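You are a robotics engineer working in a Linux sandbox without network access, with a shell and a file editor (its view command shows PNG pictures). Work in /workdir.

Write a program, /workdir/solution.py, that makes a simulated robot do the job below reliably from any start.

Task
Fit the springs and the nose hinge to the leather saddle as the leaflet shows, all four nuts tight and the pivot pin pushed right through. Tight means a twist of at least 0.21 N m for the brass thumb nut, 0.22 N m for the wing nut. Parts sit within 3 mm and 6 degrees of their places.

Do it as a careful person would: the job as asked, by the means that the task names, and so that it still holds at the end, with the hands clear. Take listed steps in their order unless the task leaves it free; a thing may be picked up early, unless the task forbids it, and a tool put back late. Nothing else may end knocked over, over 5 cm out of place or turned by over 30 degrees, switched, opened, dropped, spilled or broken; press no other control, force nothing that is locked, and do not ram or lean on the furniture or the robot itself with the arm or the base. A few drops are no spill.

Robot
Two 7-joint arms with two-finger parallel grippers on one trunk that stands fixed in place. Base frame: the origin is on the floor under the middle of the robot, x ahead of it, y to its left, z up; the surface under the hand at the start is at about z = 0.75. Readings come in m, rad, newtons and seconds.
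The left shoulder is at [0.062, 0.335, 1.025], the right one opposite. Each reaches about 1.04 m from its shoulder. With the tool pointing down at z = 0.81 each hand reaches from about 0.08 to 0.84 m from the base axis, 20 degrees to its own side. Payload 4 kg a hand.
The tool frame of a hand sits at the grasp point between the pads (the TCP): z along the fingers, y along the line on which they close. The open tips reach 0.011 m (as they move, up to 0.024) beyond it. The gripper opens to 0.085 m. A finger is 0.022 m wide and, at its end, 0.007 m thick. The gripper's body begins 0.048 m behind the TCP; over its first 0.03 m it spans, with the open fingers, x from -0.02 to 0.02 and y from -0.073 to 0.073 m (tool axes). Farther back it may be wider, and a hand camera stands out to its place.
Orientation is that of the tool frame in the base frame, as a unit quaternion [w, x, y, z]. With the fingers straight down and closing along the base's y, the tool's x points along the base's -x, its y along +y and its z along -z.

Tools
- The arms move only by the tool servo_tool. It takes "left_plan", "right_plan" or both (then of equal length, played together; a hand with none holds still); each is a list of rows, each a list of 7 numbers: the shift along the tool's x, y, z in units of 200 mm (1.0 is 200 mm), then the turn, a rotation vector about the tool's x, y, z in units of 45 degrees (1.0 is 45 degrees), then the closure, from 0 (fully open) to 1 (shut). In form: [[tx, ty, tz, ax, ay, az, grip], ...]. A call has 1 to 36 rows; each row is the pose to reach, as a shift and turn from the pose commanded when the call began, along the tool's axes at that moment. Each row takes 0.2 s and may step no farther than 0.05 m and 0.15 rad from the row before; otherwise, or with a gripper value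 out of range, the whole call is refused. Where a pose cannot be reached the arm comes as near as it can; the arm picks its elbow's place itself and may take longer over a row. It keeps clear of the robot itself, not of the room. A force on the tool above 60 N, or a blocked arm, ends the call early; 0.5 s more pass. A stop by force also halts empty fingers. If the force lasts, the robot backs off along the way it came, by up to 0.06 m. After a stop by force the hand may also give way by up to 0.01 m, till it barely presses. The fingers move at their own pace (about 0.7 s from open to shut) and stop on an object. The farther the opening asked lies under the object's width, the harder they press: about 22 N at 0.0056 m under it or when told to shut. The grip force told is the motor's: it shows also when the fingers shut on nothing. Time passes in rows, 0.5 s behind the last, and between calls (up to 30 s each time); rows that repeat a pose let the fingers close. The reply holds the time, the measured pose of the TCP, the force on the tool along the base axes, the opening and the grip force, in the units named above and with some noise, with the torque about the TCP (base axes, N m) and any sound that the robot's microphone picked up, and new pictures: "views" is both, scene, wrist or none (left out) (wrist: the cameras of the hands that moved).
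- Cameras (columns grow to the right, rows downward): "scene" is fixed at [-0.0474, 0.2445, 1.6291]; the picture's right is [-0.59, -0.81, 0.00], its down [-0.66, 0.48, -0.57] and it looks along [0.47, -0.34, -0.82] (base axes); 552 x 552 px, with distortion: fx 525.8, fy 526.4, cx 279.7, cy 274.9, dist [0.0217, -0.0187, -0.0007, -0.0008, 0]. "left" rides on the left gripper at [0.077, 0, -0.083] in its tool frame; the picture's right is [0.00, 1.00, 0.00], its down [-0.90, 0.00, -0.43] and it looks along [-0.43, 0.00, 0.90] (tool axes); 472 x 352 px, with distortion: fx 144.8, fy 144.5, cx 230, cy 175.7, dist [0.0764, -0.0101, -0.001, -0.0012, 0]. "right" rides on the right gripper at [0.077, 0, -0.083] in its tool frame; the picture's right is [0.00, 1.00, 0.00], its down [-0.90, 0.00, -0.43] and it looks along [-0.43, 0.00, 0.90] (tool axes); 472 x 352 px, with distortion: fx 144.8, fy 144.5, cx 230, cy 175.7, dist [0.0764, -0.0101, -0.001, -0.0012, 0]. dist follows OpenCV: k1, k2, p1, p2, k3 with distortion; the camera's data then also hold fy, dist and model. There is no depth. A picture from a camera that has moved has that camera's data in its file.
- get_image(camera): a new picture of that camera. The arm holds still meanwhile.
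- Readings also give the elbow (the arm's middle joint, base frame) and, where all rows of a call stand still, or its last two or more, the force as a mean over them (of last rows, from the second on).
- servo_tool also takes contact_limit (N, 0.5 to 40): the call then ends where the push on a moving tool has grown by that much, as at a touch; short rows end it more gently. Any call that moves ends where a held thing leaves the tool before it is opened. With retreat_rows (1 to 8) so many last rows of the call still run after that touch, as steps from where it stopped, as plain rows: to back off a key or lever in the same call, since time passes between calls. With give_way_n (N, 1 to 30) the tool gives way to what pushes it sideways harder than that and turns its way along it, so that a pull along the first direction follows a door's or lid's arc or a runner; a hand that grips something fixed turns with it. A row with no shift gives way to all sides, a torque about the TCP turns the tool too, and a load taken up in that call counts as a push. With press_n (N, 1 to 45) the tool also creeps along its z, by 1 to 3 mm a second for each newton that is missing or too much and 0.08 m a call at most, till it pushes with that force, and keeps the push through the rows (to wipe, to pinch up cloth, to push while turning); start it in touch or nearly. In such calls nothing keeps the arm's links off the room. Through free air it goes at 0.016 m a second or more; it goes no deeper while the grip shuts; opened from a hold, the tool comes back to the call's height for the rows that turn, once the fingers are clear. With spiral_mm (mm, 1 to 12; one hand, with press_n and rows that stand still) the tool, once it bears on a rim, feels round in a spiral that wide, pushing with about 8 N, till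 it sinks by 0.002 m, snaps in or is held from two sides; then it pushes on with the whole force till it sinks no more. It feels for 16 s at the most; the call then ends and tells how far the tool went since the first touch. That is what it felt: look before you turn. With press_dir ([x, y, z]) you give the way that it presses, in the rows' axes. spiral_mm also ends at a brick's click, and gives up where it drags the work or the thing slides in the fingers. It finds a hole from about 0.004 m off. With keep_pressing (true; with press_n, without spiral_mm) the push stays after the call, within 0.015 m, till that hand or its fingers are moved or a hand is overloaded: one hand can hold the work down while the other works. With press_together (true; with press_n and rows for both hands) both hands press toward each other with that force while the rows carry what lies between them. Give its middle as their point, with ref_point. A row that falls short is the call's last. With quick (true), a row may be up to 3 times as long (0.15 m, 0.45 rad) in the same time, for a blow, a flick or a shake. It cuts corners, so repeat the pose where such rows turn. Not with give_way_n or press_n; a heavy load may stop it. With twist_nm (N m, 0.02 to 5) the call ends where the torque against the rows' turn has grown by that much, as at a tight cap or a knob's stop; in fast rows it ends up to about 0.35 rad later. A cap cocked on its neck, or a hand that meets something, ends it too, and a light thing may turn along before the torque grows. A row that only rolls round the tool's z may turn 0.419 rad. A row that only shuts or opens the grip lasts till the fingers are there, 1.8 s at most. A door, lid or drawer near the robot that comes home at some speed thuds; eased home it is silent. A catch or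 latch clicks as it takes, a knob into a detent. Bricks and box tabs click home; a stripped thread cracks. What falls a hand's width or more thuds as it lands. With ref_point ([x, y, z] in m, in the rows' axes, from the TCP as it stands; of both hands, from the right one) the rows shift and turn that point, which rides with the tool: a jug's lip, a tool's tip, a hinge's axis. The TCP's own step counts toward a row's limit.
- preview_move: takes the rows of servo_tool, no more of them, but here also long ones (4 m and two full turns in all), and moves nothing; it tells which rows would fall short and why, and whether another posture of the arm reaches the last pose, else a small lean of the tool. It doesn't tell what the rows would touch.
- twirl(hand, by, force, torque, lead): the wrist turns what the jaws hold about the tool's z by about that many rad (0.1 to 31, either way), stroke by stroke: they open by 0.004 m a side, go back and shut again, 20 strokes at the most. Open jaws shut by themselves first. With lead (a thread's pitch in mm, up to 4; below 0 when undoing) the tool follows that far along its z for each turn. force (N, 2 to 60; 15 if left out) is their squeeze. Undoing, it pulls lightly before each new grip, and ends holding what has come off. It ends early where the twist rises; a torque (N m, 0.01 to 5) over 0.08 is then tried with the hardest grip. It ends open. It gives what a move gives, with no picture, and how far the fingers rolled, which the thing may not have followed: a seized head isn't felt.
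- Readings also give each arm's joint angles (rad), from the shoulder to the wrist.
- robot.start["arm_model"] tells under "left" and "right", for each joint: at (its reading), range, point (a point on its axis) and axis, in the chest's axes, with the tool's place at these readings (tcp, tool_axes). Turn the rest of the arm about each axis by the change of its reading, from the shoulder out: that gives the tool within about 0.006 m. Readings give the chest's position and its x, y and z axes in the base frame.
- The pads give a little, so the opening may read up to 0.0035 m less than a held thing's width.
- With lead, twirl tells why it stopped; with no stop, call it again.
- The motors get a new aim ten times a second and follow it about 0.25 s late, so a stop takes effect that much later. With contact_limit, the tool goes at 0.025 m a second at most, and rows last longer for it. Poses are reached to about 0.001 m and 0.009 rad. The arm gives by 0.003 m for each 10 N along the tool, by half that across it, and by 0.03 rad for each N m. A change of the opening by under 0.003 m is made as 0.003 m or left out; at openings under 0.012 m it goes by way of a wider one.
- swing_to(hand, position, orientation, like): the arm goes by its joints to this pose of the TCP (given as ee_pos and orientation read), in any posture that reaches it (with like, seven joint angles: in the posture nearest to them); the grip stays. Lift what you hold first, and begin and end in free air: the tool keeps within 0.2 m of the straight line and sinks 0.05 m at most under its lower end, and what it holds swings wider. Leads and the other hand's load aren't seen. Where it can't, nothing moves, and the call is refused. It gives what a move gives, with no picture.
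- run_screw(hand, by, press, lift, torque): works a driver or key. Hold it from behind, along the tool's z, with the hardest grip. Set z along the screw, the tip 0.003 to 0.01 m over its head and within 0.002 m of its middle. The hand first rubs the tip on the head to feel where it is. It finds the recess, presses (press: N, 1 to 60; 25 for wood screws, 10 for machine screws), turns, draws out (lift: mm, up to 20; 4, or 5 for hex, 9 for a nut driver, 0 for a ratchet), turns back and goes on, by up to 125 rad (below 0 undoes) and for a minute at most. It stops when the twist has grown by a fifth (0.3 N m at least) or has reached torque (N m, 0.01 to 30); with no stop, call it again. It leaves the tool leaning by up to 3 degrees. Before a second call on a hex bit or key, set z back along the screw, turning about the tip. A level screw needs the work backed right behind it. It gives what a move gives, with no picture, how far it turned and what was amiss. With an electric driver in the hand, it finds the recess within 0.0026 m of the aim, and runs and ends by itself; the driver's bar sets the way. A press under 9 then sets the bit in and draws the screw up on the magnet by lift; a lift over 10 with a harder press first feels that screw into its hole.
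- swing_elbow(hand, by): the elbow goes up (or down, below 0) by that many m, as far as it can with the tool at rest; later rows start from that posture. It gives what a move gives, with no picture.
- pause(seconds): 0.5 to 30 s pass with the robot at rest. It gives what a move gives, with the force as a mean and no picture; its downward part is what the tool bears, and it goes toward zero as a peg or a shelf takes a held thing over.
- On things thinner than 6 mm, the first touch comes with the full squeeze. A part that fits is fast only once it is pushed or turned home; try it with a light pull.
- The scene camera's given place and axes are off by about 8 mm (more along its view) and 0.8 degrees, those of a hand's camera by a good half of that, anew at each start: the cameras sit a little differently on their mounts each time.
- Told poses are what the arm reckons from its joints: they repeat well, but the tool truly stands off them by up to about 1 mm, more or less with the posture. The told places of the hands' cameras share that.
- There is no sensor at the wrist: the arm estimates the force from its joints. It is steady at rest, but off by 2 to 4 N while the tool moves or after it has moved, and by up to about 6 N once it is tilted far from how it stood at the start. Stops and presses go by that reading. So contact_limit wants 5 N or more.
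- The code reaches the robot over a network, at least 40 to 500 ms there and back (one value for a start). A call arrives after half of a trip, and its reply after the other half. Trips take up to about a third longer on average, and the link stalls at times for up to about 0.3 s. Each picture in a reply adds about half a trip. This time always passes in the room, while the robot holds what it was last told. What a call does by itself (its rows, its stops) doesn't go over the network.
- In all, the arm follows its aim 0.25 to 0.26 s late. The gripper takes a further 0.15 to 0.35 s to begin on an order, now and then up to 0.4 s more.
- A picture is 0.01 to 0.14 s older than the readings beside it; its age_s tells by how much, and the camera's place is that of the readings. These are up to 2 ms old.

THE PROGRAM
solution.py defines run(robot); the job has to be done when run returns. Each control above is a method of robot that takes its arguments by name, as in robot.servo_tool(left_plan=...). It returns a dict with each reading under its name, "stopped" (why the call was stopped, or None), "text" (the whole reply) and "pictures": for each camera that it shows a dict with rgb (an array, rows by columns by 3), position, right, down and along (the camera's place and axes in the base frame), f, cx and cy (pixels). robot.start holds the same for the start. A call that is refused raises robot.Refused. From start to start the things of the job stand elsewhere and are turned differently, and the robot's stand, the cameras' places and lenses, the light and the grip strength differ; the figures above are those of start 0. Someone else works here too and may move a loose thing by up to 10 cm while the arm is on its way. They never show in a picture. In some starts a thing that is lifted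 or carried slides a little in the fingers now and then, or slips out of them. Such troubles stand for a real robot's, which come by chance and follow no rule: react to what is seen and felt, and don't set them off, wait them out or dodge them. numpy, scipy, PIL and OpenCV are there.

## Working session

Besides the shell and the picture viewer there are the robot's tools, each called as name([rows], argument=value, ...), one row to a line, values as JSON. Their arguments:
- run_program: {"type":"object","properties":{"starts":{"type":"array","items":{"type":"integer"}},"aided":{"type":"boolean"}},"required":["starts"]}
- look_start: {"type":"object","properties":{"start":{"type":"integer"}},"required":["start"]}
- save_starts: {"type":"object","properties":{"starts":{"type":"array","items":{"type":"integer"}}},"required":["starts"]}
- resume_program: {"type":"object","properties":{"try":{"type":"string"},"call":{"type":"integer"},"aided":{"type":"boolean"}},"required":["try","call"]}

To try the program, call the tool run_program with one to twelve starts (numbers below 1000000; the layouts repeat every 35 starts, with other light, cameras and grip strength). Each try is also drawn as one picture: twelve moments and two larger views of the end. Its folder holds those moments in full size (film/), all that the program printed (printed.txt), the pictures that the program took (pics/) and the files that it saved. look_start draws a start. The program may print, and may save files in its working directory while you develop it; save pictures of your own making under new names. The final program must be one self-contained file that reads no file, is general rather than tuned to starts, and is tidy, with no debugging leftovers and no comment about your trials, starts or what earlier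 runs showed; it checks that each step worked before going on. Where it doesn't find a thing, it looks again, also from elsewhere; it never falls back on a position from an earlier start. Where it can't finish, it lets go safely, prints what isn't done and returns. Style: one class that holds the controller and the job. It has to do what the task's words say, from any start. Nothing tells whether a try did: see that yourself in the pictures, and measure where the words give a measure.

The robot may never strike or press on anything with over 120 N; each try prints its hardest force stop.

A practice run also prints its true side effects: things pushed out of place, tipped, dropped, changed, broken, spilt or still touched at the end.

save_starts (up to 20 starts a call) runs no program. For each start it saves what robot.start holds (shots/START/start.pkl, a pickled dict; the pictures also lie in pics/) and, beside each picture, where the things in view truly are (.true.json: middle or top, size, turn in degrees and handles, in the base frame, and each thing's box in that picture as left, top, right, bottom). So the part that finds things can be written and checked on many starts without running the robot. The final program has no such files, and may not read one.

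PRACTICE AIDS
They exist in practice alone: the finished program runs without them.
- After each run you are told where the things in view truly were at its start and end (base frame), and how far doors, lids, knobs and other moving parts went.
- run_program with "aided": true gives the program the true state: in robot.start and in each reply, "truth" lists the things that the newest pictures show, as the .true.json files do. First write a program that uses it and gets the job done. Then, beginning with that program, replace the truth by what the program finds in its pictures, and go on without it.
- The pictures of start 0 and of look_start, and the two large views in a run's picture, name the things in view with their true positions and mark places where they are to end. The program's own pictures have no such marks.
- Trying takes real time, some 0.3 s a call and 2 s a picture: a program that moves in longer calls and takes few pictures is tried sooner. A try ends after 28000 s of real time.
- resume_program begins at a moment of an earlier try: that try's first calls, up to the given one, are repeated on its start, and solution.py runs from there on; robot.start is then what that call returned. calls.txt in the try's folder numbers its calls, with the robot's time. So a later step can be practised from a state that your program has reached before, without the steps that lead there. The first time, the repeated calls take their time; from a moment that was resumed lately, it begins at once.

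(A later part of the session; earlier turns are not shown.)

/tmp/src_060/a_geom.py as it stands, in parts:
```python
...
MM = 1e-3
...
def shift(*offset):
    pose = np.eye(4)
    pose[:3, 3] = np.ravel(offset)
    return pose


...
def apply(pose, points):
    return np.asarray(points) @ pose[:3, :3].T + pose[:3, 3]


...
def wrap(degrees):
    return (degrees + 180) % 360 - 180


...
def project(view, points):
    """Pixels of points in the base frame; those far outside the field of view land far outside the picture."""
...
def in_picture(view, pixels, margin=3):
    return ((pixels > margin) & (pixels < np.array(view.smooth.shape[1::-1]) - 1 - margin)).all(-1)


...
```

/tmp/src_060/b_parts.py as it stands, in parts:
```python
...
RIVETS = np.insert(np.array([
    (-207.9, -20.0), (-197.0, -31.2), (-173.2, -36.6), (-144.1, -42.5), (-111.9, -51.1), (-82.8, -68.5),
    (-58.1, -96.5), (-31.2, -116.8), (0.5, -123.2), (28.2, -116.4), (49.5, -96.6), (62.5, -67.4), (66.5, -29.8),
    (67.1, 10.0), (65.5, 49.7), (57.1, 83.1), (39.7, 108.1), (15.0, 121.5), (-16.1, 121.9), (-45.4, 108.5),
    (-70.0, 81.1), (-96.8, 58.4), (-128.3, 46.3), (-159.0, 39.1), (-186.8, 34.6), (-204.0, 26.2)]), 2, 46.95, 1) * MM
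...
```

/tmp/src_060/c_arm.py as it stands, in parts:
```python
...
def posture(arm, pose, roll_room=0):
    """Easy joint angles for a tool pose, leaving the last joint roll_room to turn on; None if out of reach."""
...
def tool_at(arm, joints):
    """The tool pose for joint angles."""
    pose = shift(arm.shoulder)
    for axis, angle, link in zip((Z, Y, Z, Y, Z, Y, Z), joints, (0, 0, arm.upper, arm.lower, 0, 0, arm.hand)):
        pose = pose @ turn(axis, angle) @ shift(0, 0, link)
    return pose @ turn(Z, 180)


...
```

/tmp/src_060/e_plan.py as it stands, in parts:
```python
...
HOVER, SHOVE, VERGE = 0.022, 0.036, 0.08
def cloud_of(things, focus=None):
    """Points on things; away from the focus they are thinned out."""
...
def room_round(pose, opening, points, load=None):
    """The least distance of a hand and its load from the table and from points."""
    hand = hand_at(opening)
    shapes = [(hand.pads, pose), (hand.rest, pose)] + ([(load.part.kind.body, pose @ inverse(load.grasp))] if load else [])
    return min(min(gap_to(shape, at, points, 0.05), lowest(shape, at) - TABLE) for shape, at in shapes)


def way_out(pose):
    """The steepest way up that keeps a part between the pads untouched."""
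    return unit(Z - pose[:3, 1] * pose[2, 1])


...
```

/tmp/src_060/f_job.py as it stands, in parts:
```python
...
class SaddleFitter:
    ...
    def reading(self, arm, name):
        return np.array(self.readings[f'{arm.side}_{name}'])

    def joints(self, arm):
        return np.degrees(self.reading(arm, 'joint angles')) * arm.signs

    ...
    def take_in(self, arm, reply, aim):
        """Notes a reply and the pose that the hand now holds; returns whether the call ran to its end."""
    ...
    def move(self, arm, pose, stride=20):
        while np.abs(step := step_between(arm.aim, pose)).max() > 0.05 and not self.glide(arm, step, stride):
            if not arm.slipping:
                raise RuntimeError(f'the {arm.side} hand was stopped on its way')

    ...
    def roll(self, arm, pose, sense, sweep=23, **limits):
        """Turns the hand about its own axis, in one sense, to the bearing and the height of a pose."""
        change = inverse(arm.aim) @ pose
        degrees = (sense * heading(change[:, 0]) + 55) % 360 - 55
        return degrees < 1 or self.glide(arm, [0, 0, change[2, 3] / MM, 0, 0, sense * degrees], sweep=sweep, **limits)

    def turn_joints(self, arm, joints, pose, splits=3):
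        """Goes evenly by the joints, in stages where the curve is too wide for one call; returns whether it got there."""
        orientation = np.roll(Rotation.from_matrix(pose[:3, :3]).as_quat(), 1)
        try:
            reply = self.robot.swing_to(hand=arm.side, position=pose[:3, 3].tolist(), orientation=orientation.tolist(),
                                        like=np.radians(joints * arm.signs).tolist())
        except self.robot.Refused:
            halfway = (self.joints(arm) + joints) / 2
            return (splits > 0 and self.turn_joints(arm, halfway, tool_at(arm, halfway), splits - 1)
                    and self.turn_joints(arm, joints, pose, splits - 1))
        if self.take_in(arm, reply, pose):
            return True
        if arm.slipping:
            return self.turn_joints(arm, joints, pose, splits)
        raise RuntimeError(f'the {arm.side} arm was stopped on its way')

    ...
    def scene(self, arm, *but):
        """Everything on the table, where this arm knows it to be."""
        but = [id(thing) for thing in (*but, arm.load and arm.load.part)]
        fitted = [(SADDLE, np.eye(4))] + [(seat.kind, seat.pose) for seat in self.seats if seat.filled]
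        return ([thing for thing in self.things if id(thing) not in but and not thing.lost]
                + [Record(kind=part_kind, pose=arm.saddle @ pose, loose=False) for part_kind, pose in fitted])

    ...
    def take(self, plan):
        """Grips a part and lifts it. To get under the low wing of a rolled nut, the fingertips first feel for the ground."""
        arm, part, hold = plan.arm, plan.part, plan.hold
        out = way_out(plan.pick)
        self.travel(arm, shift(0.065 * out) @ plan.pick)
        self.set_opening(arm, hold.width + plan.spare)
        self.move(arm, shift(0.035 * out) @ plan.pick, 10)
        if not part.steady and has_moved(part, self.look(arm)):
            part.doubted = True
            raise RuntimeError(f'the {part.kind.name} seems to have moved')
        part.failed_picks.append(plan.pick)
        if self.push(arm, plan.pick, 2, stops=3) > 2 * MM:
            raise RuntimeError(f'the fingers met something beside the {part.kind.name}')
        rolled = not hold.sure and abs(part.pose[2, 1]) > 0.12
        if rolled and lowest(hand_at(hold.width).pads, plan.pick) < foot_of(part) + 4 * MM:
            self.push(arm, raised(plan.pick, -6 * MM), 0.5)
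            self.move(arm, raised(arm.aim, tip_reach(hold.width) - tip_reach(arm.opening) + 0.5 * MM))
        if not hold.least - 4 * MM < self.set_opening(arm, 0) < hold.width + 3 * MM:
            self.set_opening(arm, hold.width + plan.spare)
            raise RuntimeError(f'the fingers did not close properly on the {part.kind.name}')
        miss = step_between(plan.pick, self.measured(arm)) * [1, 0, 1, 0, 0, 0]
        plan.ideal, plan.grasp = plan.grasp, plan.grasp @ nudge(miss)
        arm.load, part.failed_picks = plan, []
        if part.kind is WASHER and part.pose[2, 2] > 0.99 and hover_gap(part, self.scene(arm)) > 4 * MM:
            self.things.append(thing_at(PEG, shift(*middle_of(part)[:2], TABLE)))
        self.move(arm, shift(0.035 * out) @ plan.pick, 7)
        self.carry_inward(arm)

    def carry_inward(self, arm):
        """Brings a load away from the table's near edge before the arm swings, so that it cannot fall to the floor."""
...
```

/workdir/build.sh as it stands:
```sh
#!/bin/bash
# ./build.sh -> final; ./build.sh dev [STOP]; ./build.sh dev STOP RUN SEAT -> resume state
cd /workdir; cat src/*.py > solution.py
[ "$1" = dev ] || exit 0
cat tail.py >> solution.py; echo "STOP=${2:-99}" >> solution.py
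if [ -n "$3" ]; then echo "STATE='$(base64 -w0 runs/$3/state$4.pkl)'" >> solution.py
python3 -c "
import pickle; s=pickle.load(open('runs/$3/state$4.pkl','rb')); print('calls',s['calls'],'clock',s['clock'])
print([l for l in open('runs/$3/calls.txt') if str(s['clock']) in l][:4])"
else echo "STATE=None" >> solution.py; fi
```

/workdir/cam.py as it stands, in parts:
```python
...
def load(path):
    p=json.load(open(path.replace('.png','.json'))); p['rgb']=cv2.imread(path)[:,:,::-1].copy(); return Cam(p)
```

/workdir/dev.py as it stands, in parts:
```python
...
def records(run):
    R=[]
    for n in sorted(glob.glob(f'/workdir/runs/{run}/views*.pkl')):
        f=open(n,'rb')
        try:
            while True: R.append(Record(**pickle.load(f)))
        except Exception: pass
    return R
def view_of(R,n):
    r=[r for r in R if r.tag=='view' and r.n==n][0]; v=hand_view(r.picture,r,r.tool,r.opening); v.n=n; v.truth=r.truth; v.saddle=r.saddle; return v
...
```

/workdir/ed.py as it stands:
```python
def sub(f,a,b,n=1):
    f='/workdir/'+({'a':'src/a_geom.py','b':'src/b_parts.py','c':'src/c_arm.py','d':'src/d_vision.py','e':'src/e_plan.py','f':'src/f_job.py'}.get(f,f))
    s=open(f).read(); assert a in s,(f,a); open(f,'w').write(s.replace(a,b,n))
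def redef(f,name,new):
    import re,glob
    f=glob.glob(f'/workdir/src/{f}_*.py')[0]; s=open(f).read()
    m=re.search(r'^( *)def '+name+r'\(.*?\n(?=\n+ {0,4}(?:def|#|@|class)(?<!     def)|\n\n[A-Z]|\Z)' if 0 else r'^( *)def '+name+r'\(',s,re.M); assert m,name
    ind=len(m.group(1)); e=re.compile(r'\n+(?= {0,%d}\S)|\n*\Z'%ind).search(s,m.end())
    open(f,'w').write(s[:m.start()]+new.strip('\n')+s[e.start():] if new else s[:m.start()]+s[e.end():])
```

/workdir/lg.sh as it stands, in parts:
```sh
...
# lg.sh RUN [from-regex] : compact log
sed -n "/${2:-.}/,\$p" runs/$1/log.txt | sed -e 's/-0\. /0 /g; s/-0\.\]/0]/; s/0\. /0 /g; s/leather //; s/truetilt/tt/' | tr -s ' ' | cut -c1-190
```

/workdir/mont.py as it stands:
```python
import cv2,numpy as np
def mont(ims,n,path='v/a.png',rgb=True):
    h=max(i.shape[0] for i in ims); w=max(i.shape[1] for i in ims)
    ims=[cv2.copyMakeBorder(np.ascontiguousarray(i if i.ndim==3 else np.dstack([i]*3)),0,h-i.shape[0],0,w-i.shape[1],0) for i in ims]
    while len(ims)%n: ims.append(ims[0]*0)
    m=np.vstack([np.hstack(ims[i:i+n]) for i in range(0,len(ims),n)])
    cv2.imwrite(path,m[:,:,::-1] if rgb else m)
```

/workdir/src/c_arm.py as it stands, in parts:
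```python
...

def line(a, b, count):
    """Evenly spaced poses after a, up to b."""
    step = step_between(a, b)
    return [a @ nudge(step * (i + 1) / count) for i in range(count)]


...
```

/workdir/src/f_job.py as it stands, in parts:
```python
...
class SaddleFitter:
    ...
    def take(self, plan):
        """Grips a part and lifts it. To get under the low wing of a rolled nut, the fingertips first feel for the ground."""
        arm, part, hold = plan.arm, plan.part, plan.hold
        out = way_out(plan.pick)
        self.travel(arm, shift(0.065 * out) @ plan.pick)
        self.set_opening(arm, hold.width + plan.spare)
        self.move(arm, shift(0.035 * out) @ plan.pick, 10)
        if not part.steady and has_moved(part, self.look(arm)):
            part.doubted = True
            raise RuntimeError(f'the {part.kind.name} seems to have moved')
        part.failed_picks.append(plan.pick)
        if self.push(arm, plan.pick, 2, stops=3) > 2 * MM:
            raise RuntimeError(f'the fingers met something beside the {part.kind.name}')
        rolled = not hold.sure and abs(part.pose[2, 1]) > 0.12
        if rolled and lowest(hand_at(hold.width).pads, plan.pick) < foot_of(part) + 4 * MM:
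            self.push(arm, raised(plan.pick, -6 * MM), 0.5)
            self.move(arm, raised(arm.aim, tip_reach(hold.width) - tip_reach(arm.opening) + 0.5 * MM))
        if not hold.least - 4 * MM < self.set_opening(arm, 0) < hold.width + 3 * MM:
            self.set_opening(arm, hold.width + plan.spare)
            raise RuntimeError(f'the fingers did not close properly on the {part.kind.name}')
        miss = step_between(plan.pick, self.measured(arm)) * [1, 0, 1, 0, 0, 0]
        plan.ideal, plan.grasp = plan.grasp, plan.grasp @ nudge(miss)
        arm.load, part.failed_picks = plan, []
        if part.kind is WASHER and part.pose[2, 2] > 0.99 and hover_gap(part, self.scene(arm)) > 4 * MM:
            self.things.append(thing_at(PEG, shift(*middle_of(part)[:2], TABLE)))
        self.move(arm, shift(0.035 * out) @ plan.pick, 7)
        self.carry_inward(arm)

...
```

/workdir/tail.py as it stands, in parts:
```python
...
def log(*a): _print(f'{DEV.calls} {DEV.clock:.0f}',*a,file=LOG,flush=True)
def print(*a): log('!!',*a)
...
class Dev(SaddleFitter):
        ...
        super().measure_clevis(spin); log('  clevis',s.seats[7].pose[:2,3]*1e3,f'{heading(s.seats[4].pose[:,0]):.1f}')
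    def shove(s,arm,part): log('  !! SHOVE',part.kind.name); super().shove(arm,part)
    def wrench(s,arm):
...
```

resume_program(try="060_start230", call=343, aided=true)

```text
start 230: the program crashed; ended at 711 s after 0 calls; force stops 0; side effects: none; picture: runs/063_start230/film.png
truly, at the start (base frame, m): coil spring middle [0.698, 0.088, 0.794], turned 54.0 degrees; spring cup middle [0.525, 0.32, 0.757], turned -7.0 degrees; thick leather washer middle [0.54, 0.17, 0.77], turned -90.0 degrees; coil spring middle [0.68, 0.194, 0.794], turned 53.0 degrees; spring cup middle [0.798, 0.022, 0.757], turned -101.0 degrees; thick leather washer middle [0.54, 0.105, 0.77], turned -90.0 degrees; spring cross bar middle [0.673, -0.551, 0.776], turned -148.0 degrees; thick leather washer middle [0.475, 0.17, 0.77], turned -90.0 degrees; hinge spacer middle [0.746, 0.159, 0.755], turned 1.0 degrees; thick leather washer middle [0.475, 0.105, 0.77], turned -90.0 degrees; hinge spacer middle [0.444, 0.041, 0.755], turned 138.0 degrees; nose hinge middle [0.509, -0.473, 0.782], turned -85.0 degrees; pivot block middle [0.544, -0.523, 0.787], turned 137.0 degrees; pivot pin middle [0.639, -0.408, 0.78], turned -85.0 degrees; brass thumb nut middle [0.675, 0.247, 0.767], turned -90.0 degrees; brass thumb nut middle [0.607, 0.247, 0.767], turned -90.0 degrees
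truly, at the end (base frame, m): coil spring middle [0.698, 0.088, 0.794], turned 54.0 degrees; spring cup middle [0.525, 0.32, 0.757], turned -7.0 degrees; thick leather washer middle [0.54, 0.17, 0.77], turned -90.0 degrees; coil spring middle [0.68, 0.194, 0.794], turned 53.0 degrees; spring cup middle [0.798, 0.022, 0.757], turned -101.0 degrees; thick leather washer middle [0.576, -0.119, 0.799], turned -89.0 degrees; spring cross bar middle [0.673, -0.551, 0.776], turned -148.0 degrees; thick leather washer middle [0.475, 0.17, 0.77], turned -90.0 degrees; hinge spacer middle [0.521, -0.119, 0.807], turned -10.0 degrees; thick leather washer middle [0.52, -0.119, 0.799], turned -65.0 degrees; hinge spacer middle [0.576, -0.119, 0.807], turned 159.0 degrees; nose hinge middle [0.522, -0.12, 0.827], turned -91.0 degrees; pivot block middle [0.544, -0.523, 0.787], turned 137.0 degrees; pivot pin middle [0.638, -0.408, 0.78], turned -86.0 degrees; brass thumb nut middle [0.675, 0.247, 0.767], turned -90.0 degrees; brass thumb nut middle [0.607, 0.247, 0.767], turned -90.0 degrees
^^^^^^^^^^^^^
  File "<frozen runpy>", line 294, in run_path
  File "<frozen runpy>", line 98, in _run_module_code
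  File "<frozen runpy>", line 88, in _run_code
  File "solution.py", line 2109, in <module>
    AM={"left": {"at": [0.1501, 0.39794, -0.56636, 1.41337, 0.2131, 1.39173, 2.42339], "range": [[-3.05433, 3.05433], [-2.19911, 2.19911], [-3.05433, 3.05433], [0.03491, 2.53073], [-3.05433, 3.05433], [-2.04204, 2.04204], [-3.05433, 3.05433]], "point": [[0.06, 0.33, -0.1284], [0.0608, 0.3353, 0.0], [0.1424, 0.3294, 0.1939], [0.2191, 0.3124, 0.3892], [0.3695, 0.1725, 0.3533], [0.4478, 0.1038, 0.3344], [0.4477, 0.1037, 0.167]], "axis": [[0.0, 0.0, -1.0], [0.1495, 0.9888, 0.0], [0.3832, -0.0579, 0.9219], [0.6152, 0.7605, -0.2079], [0.7406, -0.6479, -0.1785], [0.6585, 0.7526, 0.0002], [-0.0002, 0.0004, -1.0]], "slides": [false, false, false, false, false, false, false], "tcp": [0.4477, 0.1037, 0.0249], "tool_axes": [[-1.0, 0.0006, 0.0002], [0.0006, 1.0, 0.0004], [-0.0002, 0.0004, -1.0]]}, "right": {"at": [0.23562, 0.59324, 0.87441, 1.33326, -0.44855, 1.41651, -2.52392], "range": [[-3.05433, 3.05433], [-2.19911, 2.19911], [-3.05433, 3.05433], [0.03491, 2.53073], [-3.05433, 3.05433], [-2.04204, 2.04204], [-3.05433, 3.05433]], "point": [[0.06, -0.33, -0.1284], [0.0613, -0.3352, 0.0], [0.1771, -0.314, 0.1744], [0.2945, -0.2816, 0.3461], [0.4651, -0.3962, 0.3114], [0.5505, -0.4569, 0.2952], [0.5506, -0.4568, 0.1277]], "axis": [[0.0, 0.0, 1.0], [-0.2334, 0.9724, 0.0], [-0.5436, -0.1305, -0.8291], [0.4688, 0.7722, -0.4289], [-0.8046, 0.5737, 0.1535], [0.5805, 0.8143, -0.0004], [0.0001, 0.0004, 1.0]], "slides": [false, false, false, false, false, false, false], "tcp": [0.5505, -0.4569, -0.0143], "tool_axes": [[-1.0, 0.0016, 0.0001], [0.0016, 1.0, -0.0004], [-0.0001, -0.0004, -1.0]]}}
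                                                                                                                                                                                                                                                                                                                                                                                                                                                                                                                                                                                                                                                 ^^^^^
NameError: name 'false' is not defined. Did you mean: 'False'?
```

```bash
cd /workdir && sed -i '$ s/false/False/g' solution.py
```

```text
(no output)
```

resume_program(try="060_start230", call=343, aided=true)

```text
start 230: the program ran to its end; ended at 752 s after 24 calls; force stops 0; side effects: none; picture: runs/064_start230/film.png
truly, at the start (base frame, m): coil spring middle [0.698, 0.088, 0.794], turned 54.0 degrees; spring cup middle [0.525, 0.32, 0.757], turned -7.0 degrees; thick leather washer middle [0.54, 0.17, 0.77], turned -90.0 degrees; coil spring middle [0.68, 0.194, 0.794], turned 53.0 degrees; spring cup middle [0.798, 0.022, 0.757], turned -101.0 degrees; thick leather washer middle [0.54, 0.105, 0.77], turned -90.0 degrees; spring cross bar middle [0.673, -0.551, 0.776], turned -148.0 degrees; thick leather washer middle [0.475, 0.17, 0.77], turned -90.0 degrees; hinge spacer middle [0.746, 0.159, 0.755], turned 1.0 degrees; thick leather washer middle [0.475, 0.105, 0.77], turned -90.0 degrees; hinge spacer middle [0.444, 0.041, 0.755], turned 138.0 degrees; nose hinge middle [0.509, -0.473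, 0.782], turned -85.0 degrees; pivot block middle [0.544, -0.523, 0.787], turned 137.0 degrees; pivot pin middle [0.639, -0.408, 0.78], turned -85.0 degrees; brass thumb nut middle [0.675, 0.247, 0.767], turned -90.0 degrees; brass thumb nut middle [0.607, 0.247, 0.767], turned -90.0 degrees
truly, at the end (base frame, m): coil spring middle [0.698, 0.088, 0.794], turned 54.0 degrees; spring cup middle [0.525, 0.32, 0.757], turned -7.0 degrees; thick leather washer middle [0.54, 0.17, 0.77], turned -90.0 degrees; coil spring middle [0.68, 0.194, 0.794], turned 53.0 degrees; spring cup middle [0.798, 0.022, 0.757], turned -101.0 degrees; spring cross bar middle [0.673, -0.551, 0.776], turned -148.0 degrees; thick leather washer middle [0.475, 0.17, 0.77], turned -90.0 degrees; thick leather washer middle [0.52, -0.119, 0.799], turned -65.0 degrees; nose hinge middle [0.522, -0.12, 0.827], turned -91.0 degrees; pivot block middle [0.544, -0.523, 0.787], turned 137.0 degrees; pivot pin middle [0.638, -0.408, 0.78], turned -86.0 degrees; brass thumb nut middle [0.675, 0.247, 0.767], turned -90.0 degrees; brass thumb nut middle [0.607, 0.247, 0.767], turned -90.0 degrees; wing nut middle [0.374, -0.394, 0.758], turned -138.0 degrees; wing nut middle [0.521, -0.119, 0.828], turned -161.0 degrees; rib board middle [0.543, -0.46, 0.765], turned -85.0 degrees
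[ 75.  14. -40.  99.   9.  71. -57.] [0.3303 0.5798 1.0201] [ 0.3298 -0.5805  1.0201]
[([0.522, -0.12, 0.827], -91.0)]
stage0.25 True dt 2.8 [-2.  1.  3. -1. -1. -0.  1.] [0.5315 0.4588 1.0179]
[([0.522, -0.12, 0.827], -91.0)]
stage0.5 True dt 2.7 [-1.  0.  1. -0. -0. -0.  0.] [0.6322 0.2026 0.9848]
[([0.522, -0.12, 0.827], -91.0)]
stage0.75 True dt 2.8 [ 0.  0.  0. -0. -0. -0. -0.] [ 0.5569 -0.1065  0.9271]
[([0.522, -0.12, 0.827], -91.0)]
stage1 True dt 2.6 [ 0.  1. -2. -1.  2.  0. -0.] [ 0.2863 -0.344   0.8587]
[([0.522, -0.12, 0.827], -91.0)]
stage0.75 True dt 2.8 [-0.  0.  2. -0. -2. -0.  1.] [ 0.5576 -0.1062  0.9279]
[([0.522, -0.12, 0.827], -91.0)]
stage0.5 True dt 3.3 [-1.  0.  2. -0. -1. -0.  1.] [0.6318 0.2022 0.9839]
[([0.522, -0.12, 0.827], -91.0)]
stage0.25 True dt 2.5 [-2.  0.  3. -1. -1. -0.  1.] [0.5317 0.4582 1.0177]
[([0.522, -0.12, 0.827], -91.0)]
stage0 True dt 2.7 [-3.  1.  4. -1. -0. -0.  1.] [0.3337 0.5865 1.0174]
[([0.522, -0.12, 0.827], -91.0)]
whole True dt 8.7 [-0.  1.  2. -2. -2.  1.  1.] [ 0.2866 -0.3443  0.8584]
[([0.522, -0.12, 0.827], -91.0)]
stage0.75 True dt 3.3 [-0.  1. -0. -1.  0.  0.  0.] [ 0.5569 -0.1069  0.9273]
stage0.5 True dt 2.4 [-1.  0.  1. -0. -1. -0.  1.] [0.6313 0.2027 0.9853]
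stage0.25 True dt 2.4 [-2.  0.  3. -1. -1. -0.  1.] [0.531  0.4583 1.0185]
stage0 True dt 2.5 [-3.  0.  4. -1. -0. -0.  1.] [0.3334 0.5869 1.0177]
[([0.522, -0.12, 0.827], -91.0)]
```

```bash
cd /workdir && cp solution.py /tmp/swingtest.py && cat > solution.py <<'E'
import numpy as np
def run(robot):
    s=robot.start; print(s['clock'],np.degrees(s['left_joint angles']).round(),s['left_ee_pos'],s['left_contact_force'],s['text'][:200])
    for i in range(3): print([(t['centre'],t['yaw']) for t in robot.get_image(camera='scene')['truth'] if t['name']=='nose hinge'])
E
```

```text
(no output)
```

resume_program(try="060_start230", call=344, aided=true)

```text
start 230: the program ran to its end; ended at 719 s after 3 calls; force stops 0; side effects: none; picture: runs/065_start230/film.png
truly, at the start (base frame, m): coil spring middle [0.698, 0.088, 0.794], turned 54.0 degrees; spring cup middle [0.525, 0.32, 0.757], turned -7.0 degrees; thick leather washer middle [0.54, 0.17, 0.77], turned -90.0 degrees; coil spring middle [0.68, 0.194, 0.794], turned 53.0 degrees; spring cup middle [0.798, 0.022, 0.757], turned -101.0 degrees; thick leather washer middle [0.54, 0.105, 0.77], turned -90.0 degrees; spring cross bar middle [0.673, -0.551, 0.776], turned -148.0 degrees; thick leather washer middle [0.475, 0.17, 0.77], turned -90.0 degrees; hinge spacer middle [0.746, 0.159, 0.755], turned 1.0 degrees; thick leather washer middle [0.475, 0.105, 0.77], turned -90.0 degrees; hinge spacer middle [0.444, 0.041, 0.755], turned 138.0 degrees; nose hinge middle [0.509, -0.473, 0.782], turned -85.0 degrees; pivot block middle [0.544, -0.523, 0.787], turned 137.0 degrees; pivot pin middle [0.639, -0.408, 0.78], turned -85.0 degrees; brass thumb nut middle [0.675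, 0.247, 0.767], turned -90.0 degrees; brass thumb nut middle [0.607, 0.247, 0.767], turned -90.0 degrees
truly, at the end (base frame, m): coil spring middle [0.698, 0.088, 0.794], turned 54.0 degrees; spring cup middle [0.525, 0.32, 0.757], turned -7.0 degrees; thick leather washer middle [0.54, 0.17, 0.77], turned -90.0 degrees; coil spring middle [0.68, 0.194, 0.794], turned 53.0 degrees; spring cup middle [0.798, 0.022, 0.757], turned -101.0 degrees; spring cross bar middle [0.673, -0.551, 0.776], turned -148.0 degrees; thick leather washer middle [0.475, 0.17, 0.77], turned -90.0 degrees; thick leather washer middle [0.52, -0.119, 0.799], turned -65.0 degrees; nose hinge middle [0.522, -0.12, 0.827], turned -91.0 degrees; pivot block middle [0.544, -0.523, 0.787], turned 137.0 degrees; pivot pin middle [0.638, -0.408, 0.78], turned -86.0 degrees; brass thumb nut middle [0.675, 0.247, 0.767], turned -90.0 degrees; brass thumb nut middle [0.607, 0.247, 0.767], turned -90.0 degrees; wing nut middle [0.374, -0.394, 0.758], turned -138.0 degrees; wing nut middle [0.521, -0.119, 0.828], turned -161.0 degrees; rib board middle [0.543, -0.46, 0.765], turned -85.0 degrees
718.1 [ 70.  71. -12.  19.  11.  90.  -7.] [0.2859, -0.3436, 0.858] [2.1, 2.2, -1.9] clock: 718.1
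left_ee_pos: [0.2859, -0.3436, 0.858]
left_orientation: [0.0, 0.836, -0.548, 0.0]
left_contact_force: [2.1, 2.2, -1.9]
left_moment: [-0.17, 0.44, -0.11]
left_grip_width: 0.0852
left_gripp
[([0.522, -0.12, 0.827], -91.0)]
[([0.522, -0.12, 0.827], -91.0)]
[([0.522, -0.12, 0.827], -91.0)]
```

```bash
cd /workdir && cat > solution.py <<'E'
import numpy as np
def run(robot):
    s=robot.start; print(s['clock'],s.get('left_ee_pos'),s.get('left_contact_force'))
    for i in range(3): print([(t['centre'],t['yaw']) for t in robot.get_image(camera='scene')['truth'] if t['name']=='nose hinge'])
E
cat > /tmp/r5.py <<'E'
exec(open('/workdir/dev.py').read())
R=records('060_start230')
V={r.n:r for r in R if r.tag=='view'}
ims=[]
for n in (63,64,65,66,67,68):
    v=view_of(R,n); im=v.picture['rgb'].copy(); P=apply(v.saddle,RIVETS); px=project(v,P)
    for q,ok in zip(px,in_picture(v,px)):
        if ok: cv2.circle(im,tuple(np.int32(q)),2,(0,120,255),-1)
    cv2.putText(im,f'{n} c{V[n].call}',(2,12),0,.5,(255,255,0)); ims.append(im)
    print(n,[(t['centre'],t['yaw']) for t in V[n].truth if t['name']=='nose hinge'],len(V[n].truth))
mont(ims,3)
E
python /tmp/r5.py; ls runs/060_start230/film
```

```text
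63 [([0.522, -0.12, 0.827], -91.0)] 16
64 [([0.522, -0.12, 0.827], -91.0)] 16
65 [([0.522, -0.12, 0.827], -91.0)] 16
66 [([0.503, -0.177, 0.827], -65.0)] 16
67 [([0.503, -0.177, 0.827], -65.0)] 16
68 [([0.503, -0.177, 0.827], -65.0)] 16
00_0s.png
01_44s.png
02_115s.png
03_165s.png
04_242s.png
05_356s.png
06_450s.png
07_626s.png
08_871s.png
09_1083s.png
10_1282s.png
11_1480s.png
```

resume_program(try="060_start230", call=346, aided=true)

```text
start 230: the program ran to its end; ended at 720 s after 3 calls; force stops 0; side effects: none; picture: runs/066_start230/film.png
truly, at the start (base frame, m): coil spring middle [0.698, 0.088, 0.794], turned 54.0 degrees; spring cup middle [0.525, 0.32, 0.757], turned -7.0 degrees; thick leather washer middle [0.54, 0.17, 0.77], turned -90.0 degrees; coil spring middle [0.68, 0.194, 0.794], turned 53.0 degrees; spring cup middle [0.798, 0.022, 0.757], turned -101.0 degrees; thick leather washer middle [0.54, 0.105, 0.77], turned -90.0 degrees; spring cross bar middle [0.673, -0.551, 0.776], turned -148.0 degrees; thick leather washer middle [0.475, 0.17, 0.77], turned -90.0 degrees; hinge spacer middle [0.746, 0.159, 0.755], turned 1.0 degrees; thick leather washer middle [0.475, 0.105, 0.77], turned -90.0 degrees; hinge spacer middle [0.444, 0.041, 0.755], turned 138.0 degrees; nose hinge middle [0.509, -0.473, 0.782], turned -85.0 degrees; pivot block middle [0.544, -0.523, 0.787], turned 137.0 degrees; pivot pin middle [0.639, -0.408, 0.78], turned -85.0 degrees; brass thumb nut middle [0.675, 0.247, 0.767], turned -90.0 degrees; brass thumb nut middle [0.607, 0.247, 0.767], turned -90.0 degrees
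truly, at the end (base frame, m): coil spring middle [0.698, 0.088, 0.794], turned 54.0 degrees; spring cup middle [0.525, 0.32, 0.757], turned -7.0 degrees; thick leather washer middle [0.54, 0.17, 0.77], turned -90.0 degrees; coil spring middle [0.68, 0.194, 0.794], turned 53.0 degrees; spring cup middle [0.798, 0.022, 0.757], turned -101.0 degrees; spring cross bar middle [0.673, -0.551, 0.776], turned -148.0 degrees; thick leather washer middle [0.475, 0.17, 0.77], turned -90.0 degrees; hinge spacer middle [0.521, -0.119, 0.807], turned -10.0 degrees; thick leather washer middle [0.52, -0.119, 0.799], turned -65.0 degrees; nose hinge middle [0.522, -0.12, 0.827], turned -91.0 degrees; pivot block middle [0.544, -0.523, 0.787], turned 137.0 degrees; pivot pin middle [0.638, -0.408, 0.78], turned -86.0 degrees; brass thumb nut middle [0.675, 0.247, 0.767], turned -90.0 degrees; brass thumb nut middle [0.607, 0.247, 0.767], turned -90.0 degrees; wing nut middle [0.374, -0.394, 0.758], turned -138.0 degrees; wing nut middle [0.521, -0.119, 0.828], turned -161.0 degrees
719.0 [0.286, -0.3436, 0.858] [2.4, 2.1, -1.8]
[([0.522, -0.12, 0.827], -91.0)]
[([0.522, -0.12, 0.827], -91.0)]
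[([0.522, -0.12, 0.827], -91.0)]
```

View /workdir/v/a.png

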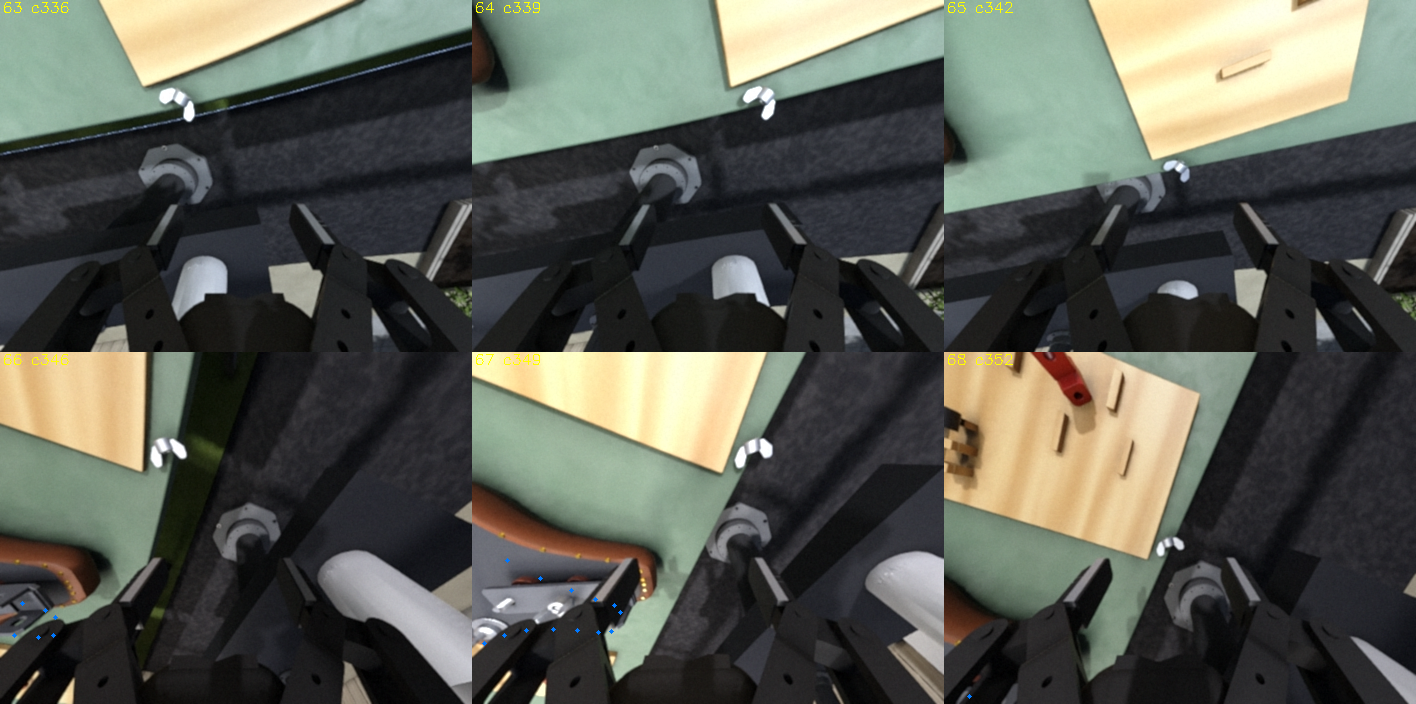

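```bash
cd /workdir; cat > /tmp/r7.py <<'E'
exec(open('/workdir/dev.py').read())
import re
for d in sorted(glob.glob('runs/0[456][0569]_*')):
    try: L=open(d+'/log.txt').read().split('\n')
    except: continue
    ev=[(int(l.split()[0]),l) for l in L if 'seems to have moved' in l]
    big=[l for l in L if ' saddle [' in l and np.abs([float(x) for x in l.split('[')[1].split(']')[0].split()]).max()>6]
    if not ev and not big: continue
    run=d.split('/')[1]; out=[]
    V=[r for r in records(run) if r.tag=='view']
    for c,l in ev:
        a=[v for v in V if v.call<c]; b=[v for v in V if v.call==c]
        if not a or not b: continue
        A,B=a[-1].truth,b[0].truth
        gone=[t for t in A if not any(u['name']==t['name'] and np.linalg.norm(np.subtract(u['centre'],t['centre']))<.005 for u in B)]
        new=[t for t in B if not any(u['name']==t['name'] and np.linalg.norm(np.subtract(u['centre'],t['centre']))<.005 for u in A)]
        for g in gone:
            for n in new:
                if g['name']==n['name'] and np.linalg.norm(np.subtract(g['centre'],n['centre']))<.11: out.append(f"c{c} {g['name']} d{np.linalg.norm(np.subtract(g['centre'],n['centre']))*1e3:.0f} yaw{wrap(n['yaw']-g['yaw']):.0f}")
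    print(run,len(ev),out,big[:2],flush=True)
E
python /tmp/r7.py
```

```text
046_start18 1 [] []
046_start24 1 [] []
046_start26 1 [] []
046_start27 1 [] []
049_start115 1 [] []
049_start119 1 [] []
049_start134 4 [] []
049_start137 1 [] []
049_start138 1 [] []
049_start139 1 [] []
050_start145 1 [] []
050_start148 1 [] []
050_start159 1 ['c516 coil spring d98 yaw3'] []
050_start162 1 [] []
055_start177 1 [] []
055_start179 1 ['c527 coil spring d59 yaw0'] []
055_start182 1 ['c116 hinge spacer d82 yaw4'] []
055_start184 1 ['c814 brass thumb nut d98 yaw-1'] []
055_start188 1 ['c116 hinge spacer d92 yaw10'] []
055_start193 1 [] []
060_start230 0 [] ['382 800   saddle [-30.   -6.4  22.6]']
060_start235 1 [] []
060_start237 1 ['c143 hinge spacer d94 yaw-7'] []
060_start238 1 [] []
060_start240 1 ['c134 hinge spacer d65 yaw-5'] []
060_start243 1 ['c695 spring cross bar d94 yaw3'] []
```

```bash
cd /workdir && grep -n "VERGE" src/*.py && cat > e1.py <<'E'
from ed import *
redef('f','turn_joints','''    def ask_swing(self, arm, joints, pose):
        orientation = np.roll(Rotation.from_matrix(pose[:3, :3]).as_quat(), 1)
        try:
            return self.robot.swing_to(hand=arm.side, position=pose[:3, 3].tolist(), orientation=orientation.tolist(),
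                                       like=np.radians(joints * arm.signs).tolist())
        except self.robot.Refused:
            return None

    def turn_joints(self, arm, joints, pose, splits=3):
        """Goes evenly by the joints, in stages where the curve is too wide for one call; returns whether it got there."""
        reply = None if splits and is_wide(arm, self.joints(arm), joints) else self.ask_swing(arm, joints, pose)
        if reply is None:
            halfway = (self.joints(arm) + joints) / 2
            return (splits > 0 and self.turn_joints(arm, halfway, tool_at(arm, halfway), splits - 1)
                    and self.turn_joints(arm, joints, pose, splits - 1))
        if self.take_in(arm, reply, pose):
            return True
        if arm.slipping:
            return self.turn_joints(arm, joints, pose, splits)
        raise RuntimeError(f'the {arm.side} arm was stopped on its way')
''')
sub('c','''def line(a, b, count):''','''def is_wide(arm, begin, end):
    """Whether the tool's curve from one posture to another strays far from the straight line, or sags."""
    curve = np.array([tool_at(arm, joints)[:3, 3] for joints in np.linspace(begin, end, 17)])
    straight = np.linspace(curve[0], curve[-1], 17)
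    return np.linalg.norm(curve - straight, axis=1).max() > 0.14 or curve[:, 2].min() < straight[:, 2].min() - 0.025


def line(a, b, count):''')
sub('f','''        self.move(arm, shift(0.035 * out) @ plan.pick, 7)
        self.carry_inward(arm)
''','''        self.lift_off(arm)
''')
redef('f','carry_inward','''    def lift_off(self, arm):
        """Lifts a load. Near the table's edge it slants inward as soon as it can, so that it cannot fall to the floor."""
        start, out, width = arm.aim, way_out(arm.aim), self.reading(arm, 'grip_width')
        inward, points = self.outline[:, 0].min() + VERGE - start[0, 3], cloud_of(self.scene(arm), start[:3, 3])
        for lift in np.r_[0:15:4, 20:90:15] * MM if inward > 0 else []:
            begin, end = shift(lift * out) @ start, shift(inward * X + max(lift, 0.035) * out) @ start
            if posture(arm, end) is not None and all(
                    room_round(pose, width, points, arm.load) > min(0.6 * (pose - start)[2, 3], 0.015)
                    for pose in line(begin, end, 8)):
                self.move(arm, begin, 7)
                return self.move(arm, end, 7)
        self.move(arm, shift(0.035 * out) @ start, 7)
''')
E
python e1.py && sed -n '/def take(self/,/def let_go/p' src/f_job.py && python - <<'E'
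s=open('/workdir/tail.py').read()
if 'def lift_off' not in s:
    s=s.replace("    def shove(s,arm,part)","""    def lift_off(s,arm):
        a=arm.aim; w=s.reading(arm,'grip_width'); M=[]; mv=s.move
        s.move=lambda arm,p,st: (M.append(((p-a)[[0,2],3]*1e3).round()),mv(arm,p,st))
        try: super().lift_off(arm)
        finally:
            del s.move
            if len(M)>1 or M and M[0][0]>20: log('  lift',f'w{w*1e3:.1f}',*M)
    def shove(s,arm,part)""")
open('/workdir/tail.py','w').write(s)
E
./build.sh dev 0
```

```text
src/e_plan.py:5:HOVER, SHOVE, VERGE = 0.022, 0.036, 0.08
src/e_plan.py:280:             + 100 * np.maximum(0, outline[:, 0].min() + VERGE - grid[:, 0]))
src/f_job.py:442:        short = self.outline[:, 0].min() + VERGE - arm.aim[0, 3]
    def take(self, plan):
        """Grips a part and lifts it. To get under the low wing of a rolled nut, the fingertips first feel for the ground."""
        arm, part, hold = plan.arm, plan.part, plan.hold
        out = way_out(plan.pick)
        self.travel(arm, shift(0.065 * out) @ plan.pick)
        self.set_opening(arm, hold.width + plan.spare)
        self.move(arm, shift(0.035 * out) @ plan.pick, 10)
        if not part.steady and has_moved(part, self.look(arm)):
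            part.doubted = True
            raise RuntimeError(f'the {part.kind.name} seems to have moved')
        part.failed_picks.append(plan.pick)
        if self.push(arm, plan.pick, 2, stops=3) > 2 * MM:
            raise RuntimeError(f'the fingers met something beside the {part.kind.name}')
        rolled = not hold.sure and abs(part.pose[2, 1]) > 0.12
        if rolled and lowest(hand_at(hold.width).pads, plan.pick) < foot_of(part) + 4 * MM:
            self.push(arm, raised(plan.pick, -6 * MM), 0.5)
            self.move(arm, raised(arm.aim, tip_reach(hold.width) - tip_reach(arm.opening) + 0.5 * MM))
        if not hold.least - 4 * MM < self.set_opening(arm, 0) < hold.width + 3 * MM:
            self.set_opening(arm, hold.width + plan.spare)
            raise RuntimeError(f'the fingers did not close properly on the {part.kind.name}')
        miss = step_between(plan.pick, self.measured(arm)) * [1, 0, 1, 0, 0, 0]
        plan.ideal, plan.grasp = plan.grasp, plan.grasp @ nudge(miss)
        arm.load, part.failed_picks = plan, []
        if part.kind is WASHER and part.pose[2, 2] > 0.99 and hover_gap(part, self.scene(arm)) > 4 * MM:
            self.things.append(thing_at(PEG, shift(*middle_of(part)[:2], TABLE)))
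        self.lift_off(arm)

    def lift_off(self, arm):
        """Lifts a load. Near the table's edge it slants inward as soon as it can, so that it cannot fall to the floor."""
        start, out, width = arm.aim, way_out(arm.aim), self.reading(arm, 'grip_width')
        inward, points = self.outline[:, 0].min() + VERGE - start[0, 3], cloud_of(self.scene(arm), start[:3, 3])
        for lift in np.r_[0:15:4, 20:90:15] * MM if inward > 0 else []:
            begin, end = shift(lift * out) @ start, shift(inward * X + max(lift, 0.035) * out) @ start
            if posture(arm, end) is not None and all(
                    room_round(pose, width, points, arm.load) > min(0.6 * (pose - start)[2, 3], 0.015)
                    for pose in line(begin, end, 8)):
                self.move(arm, begin, 7)
                return self.move(arm, end, 7)
        self.move(arm, shift(0.035 * out) @ start, 7)

    def let_go(self, arm):
```

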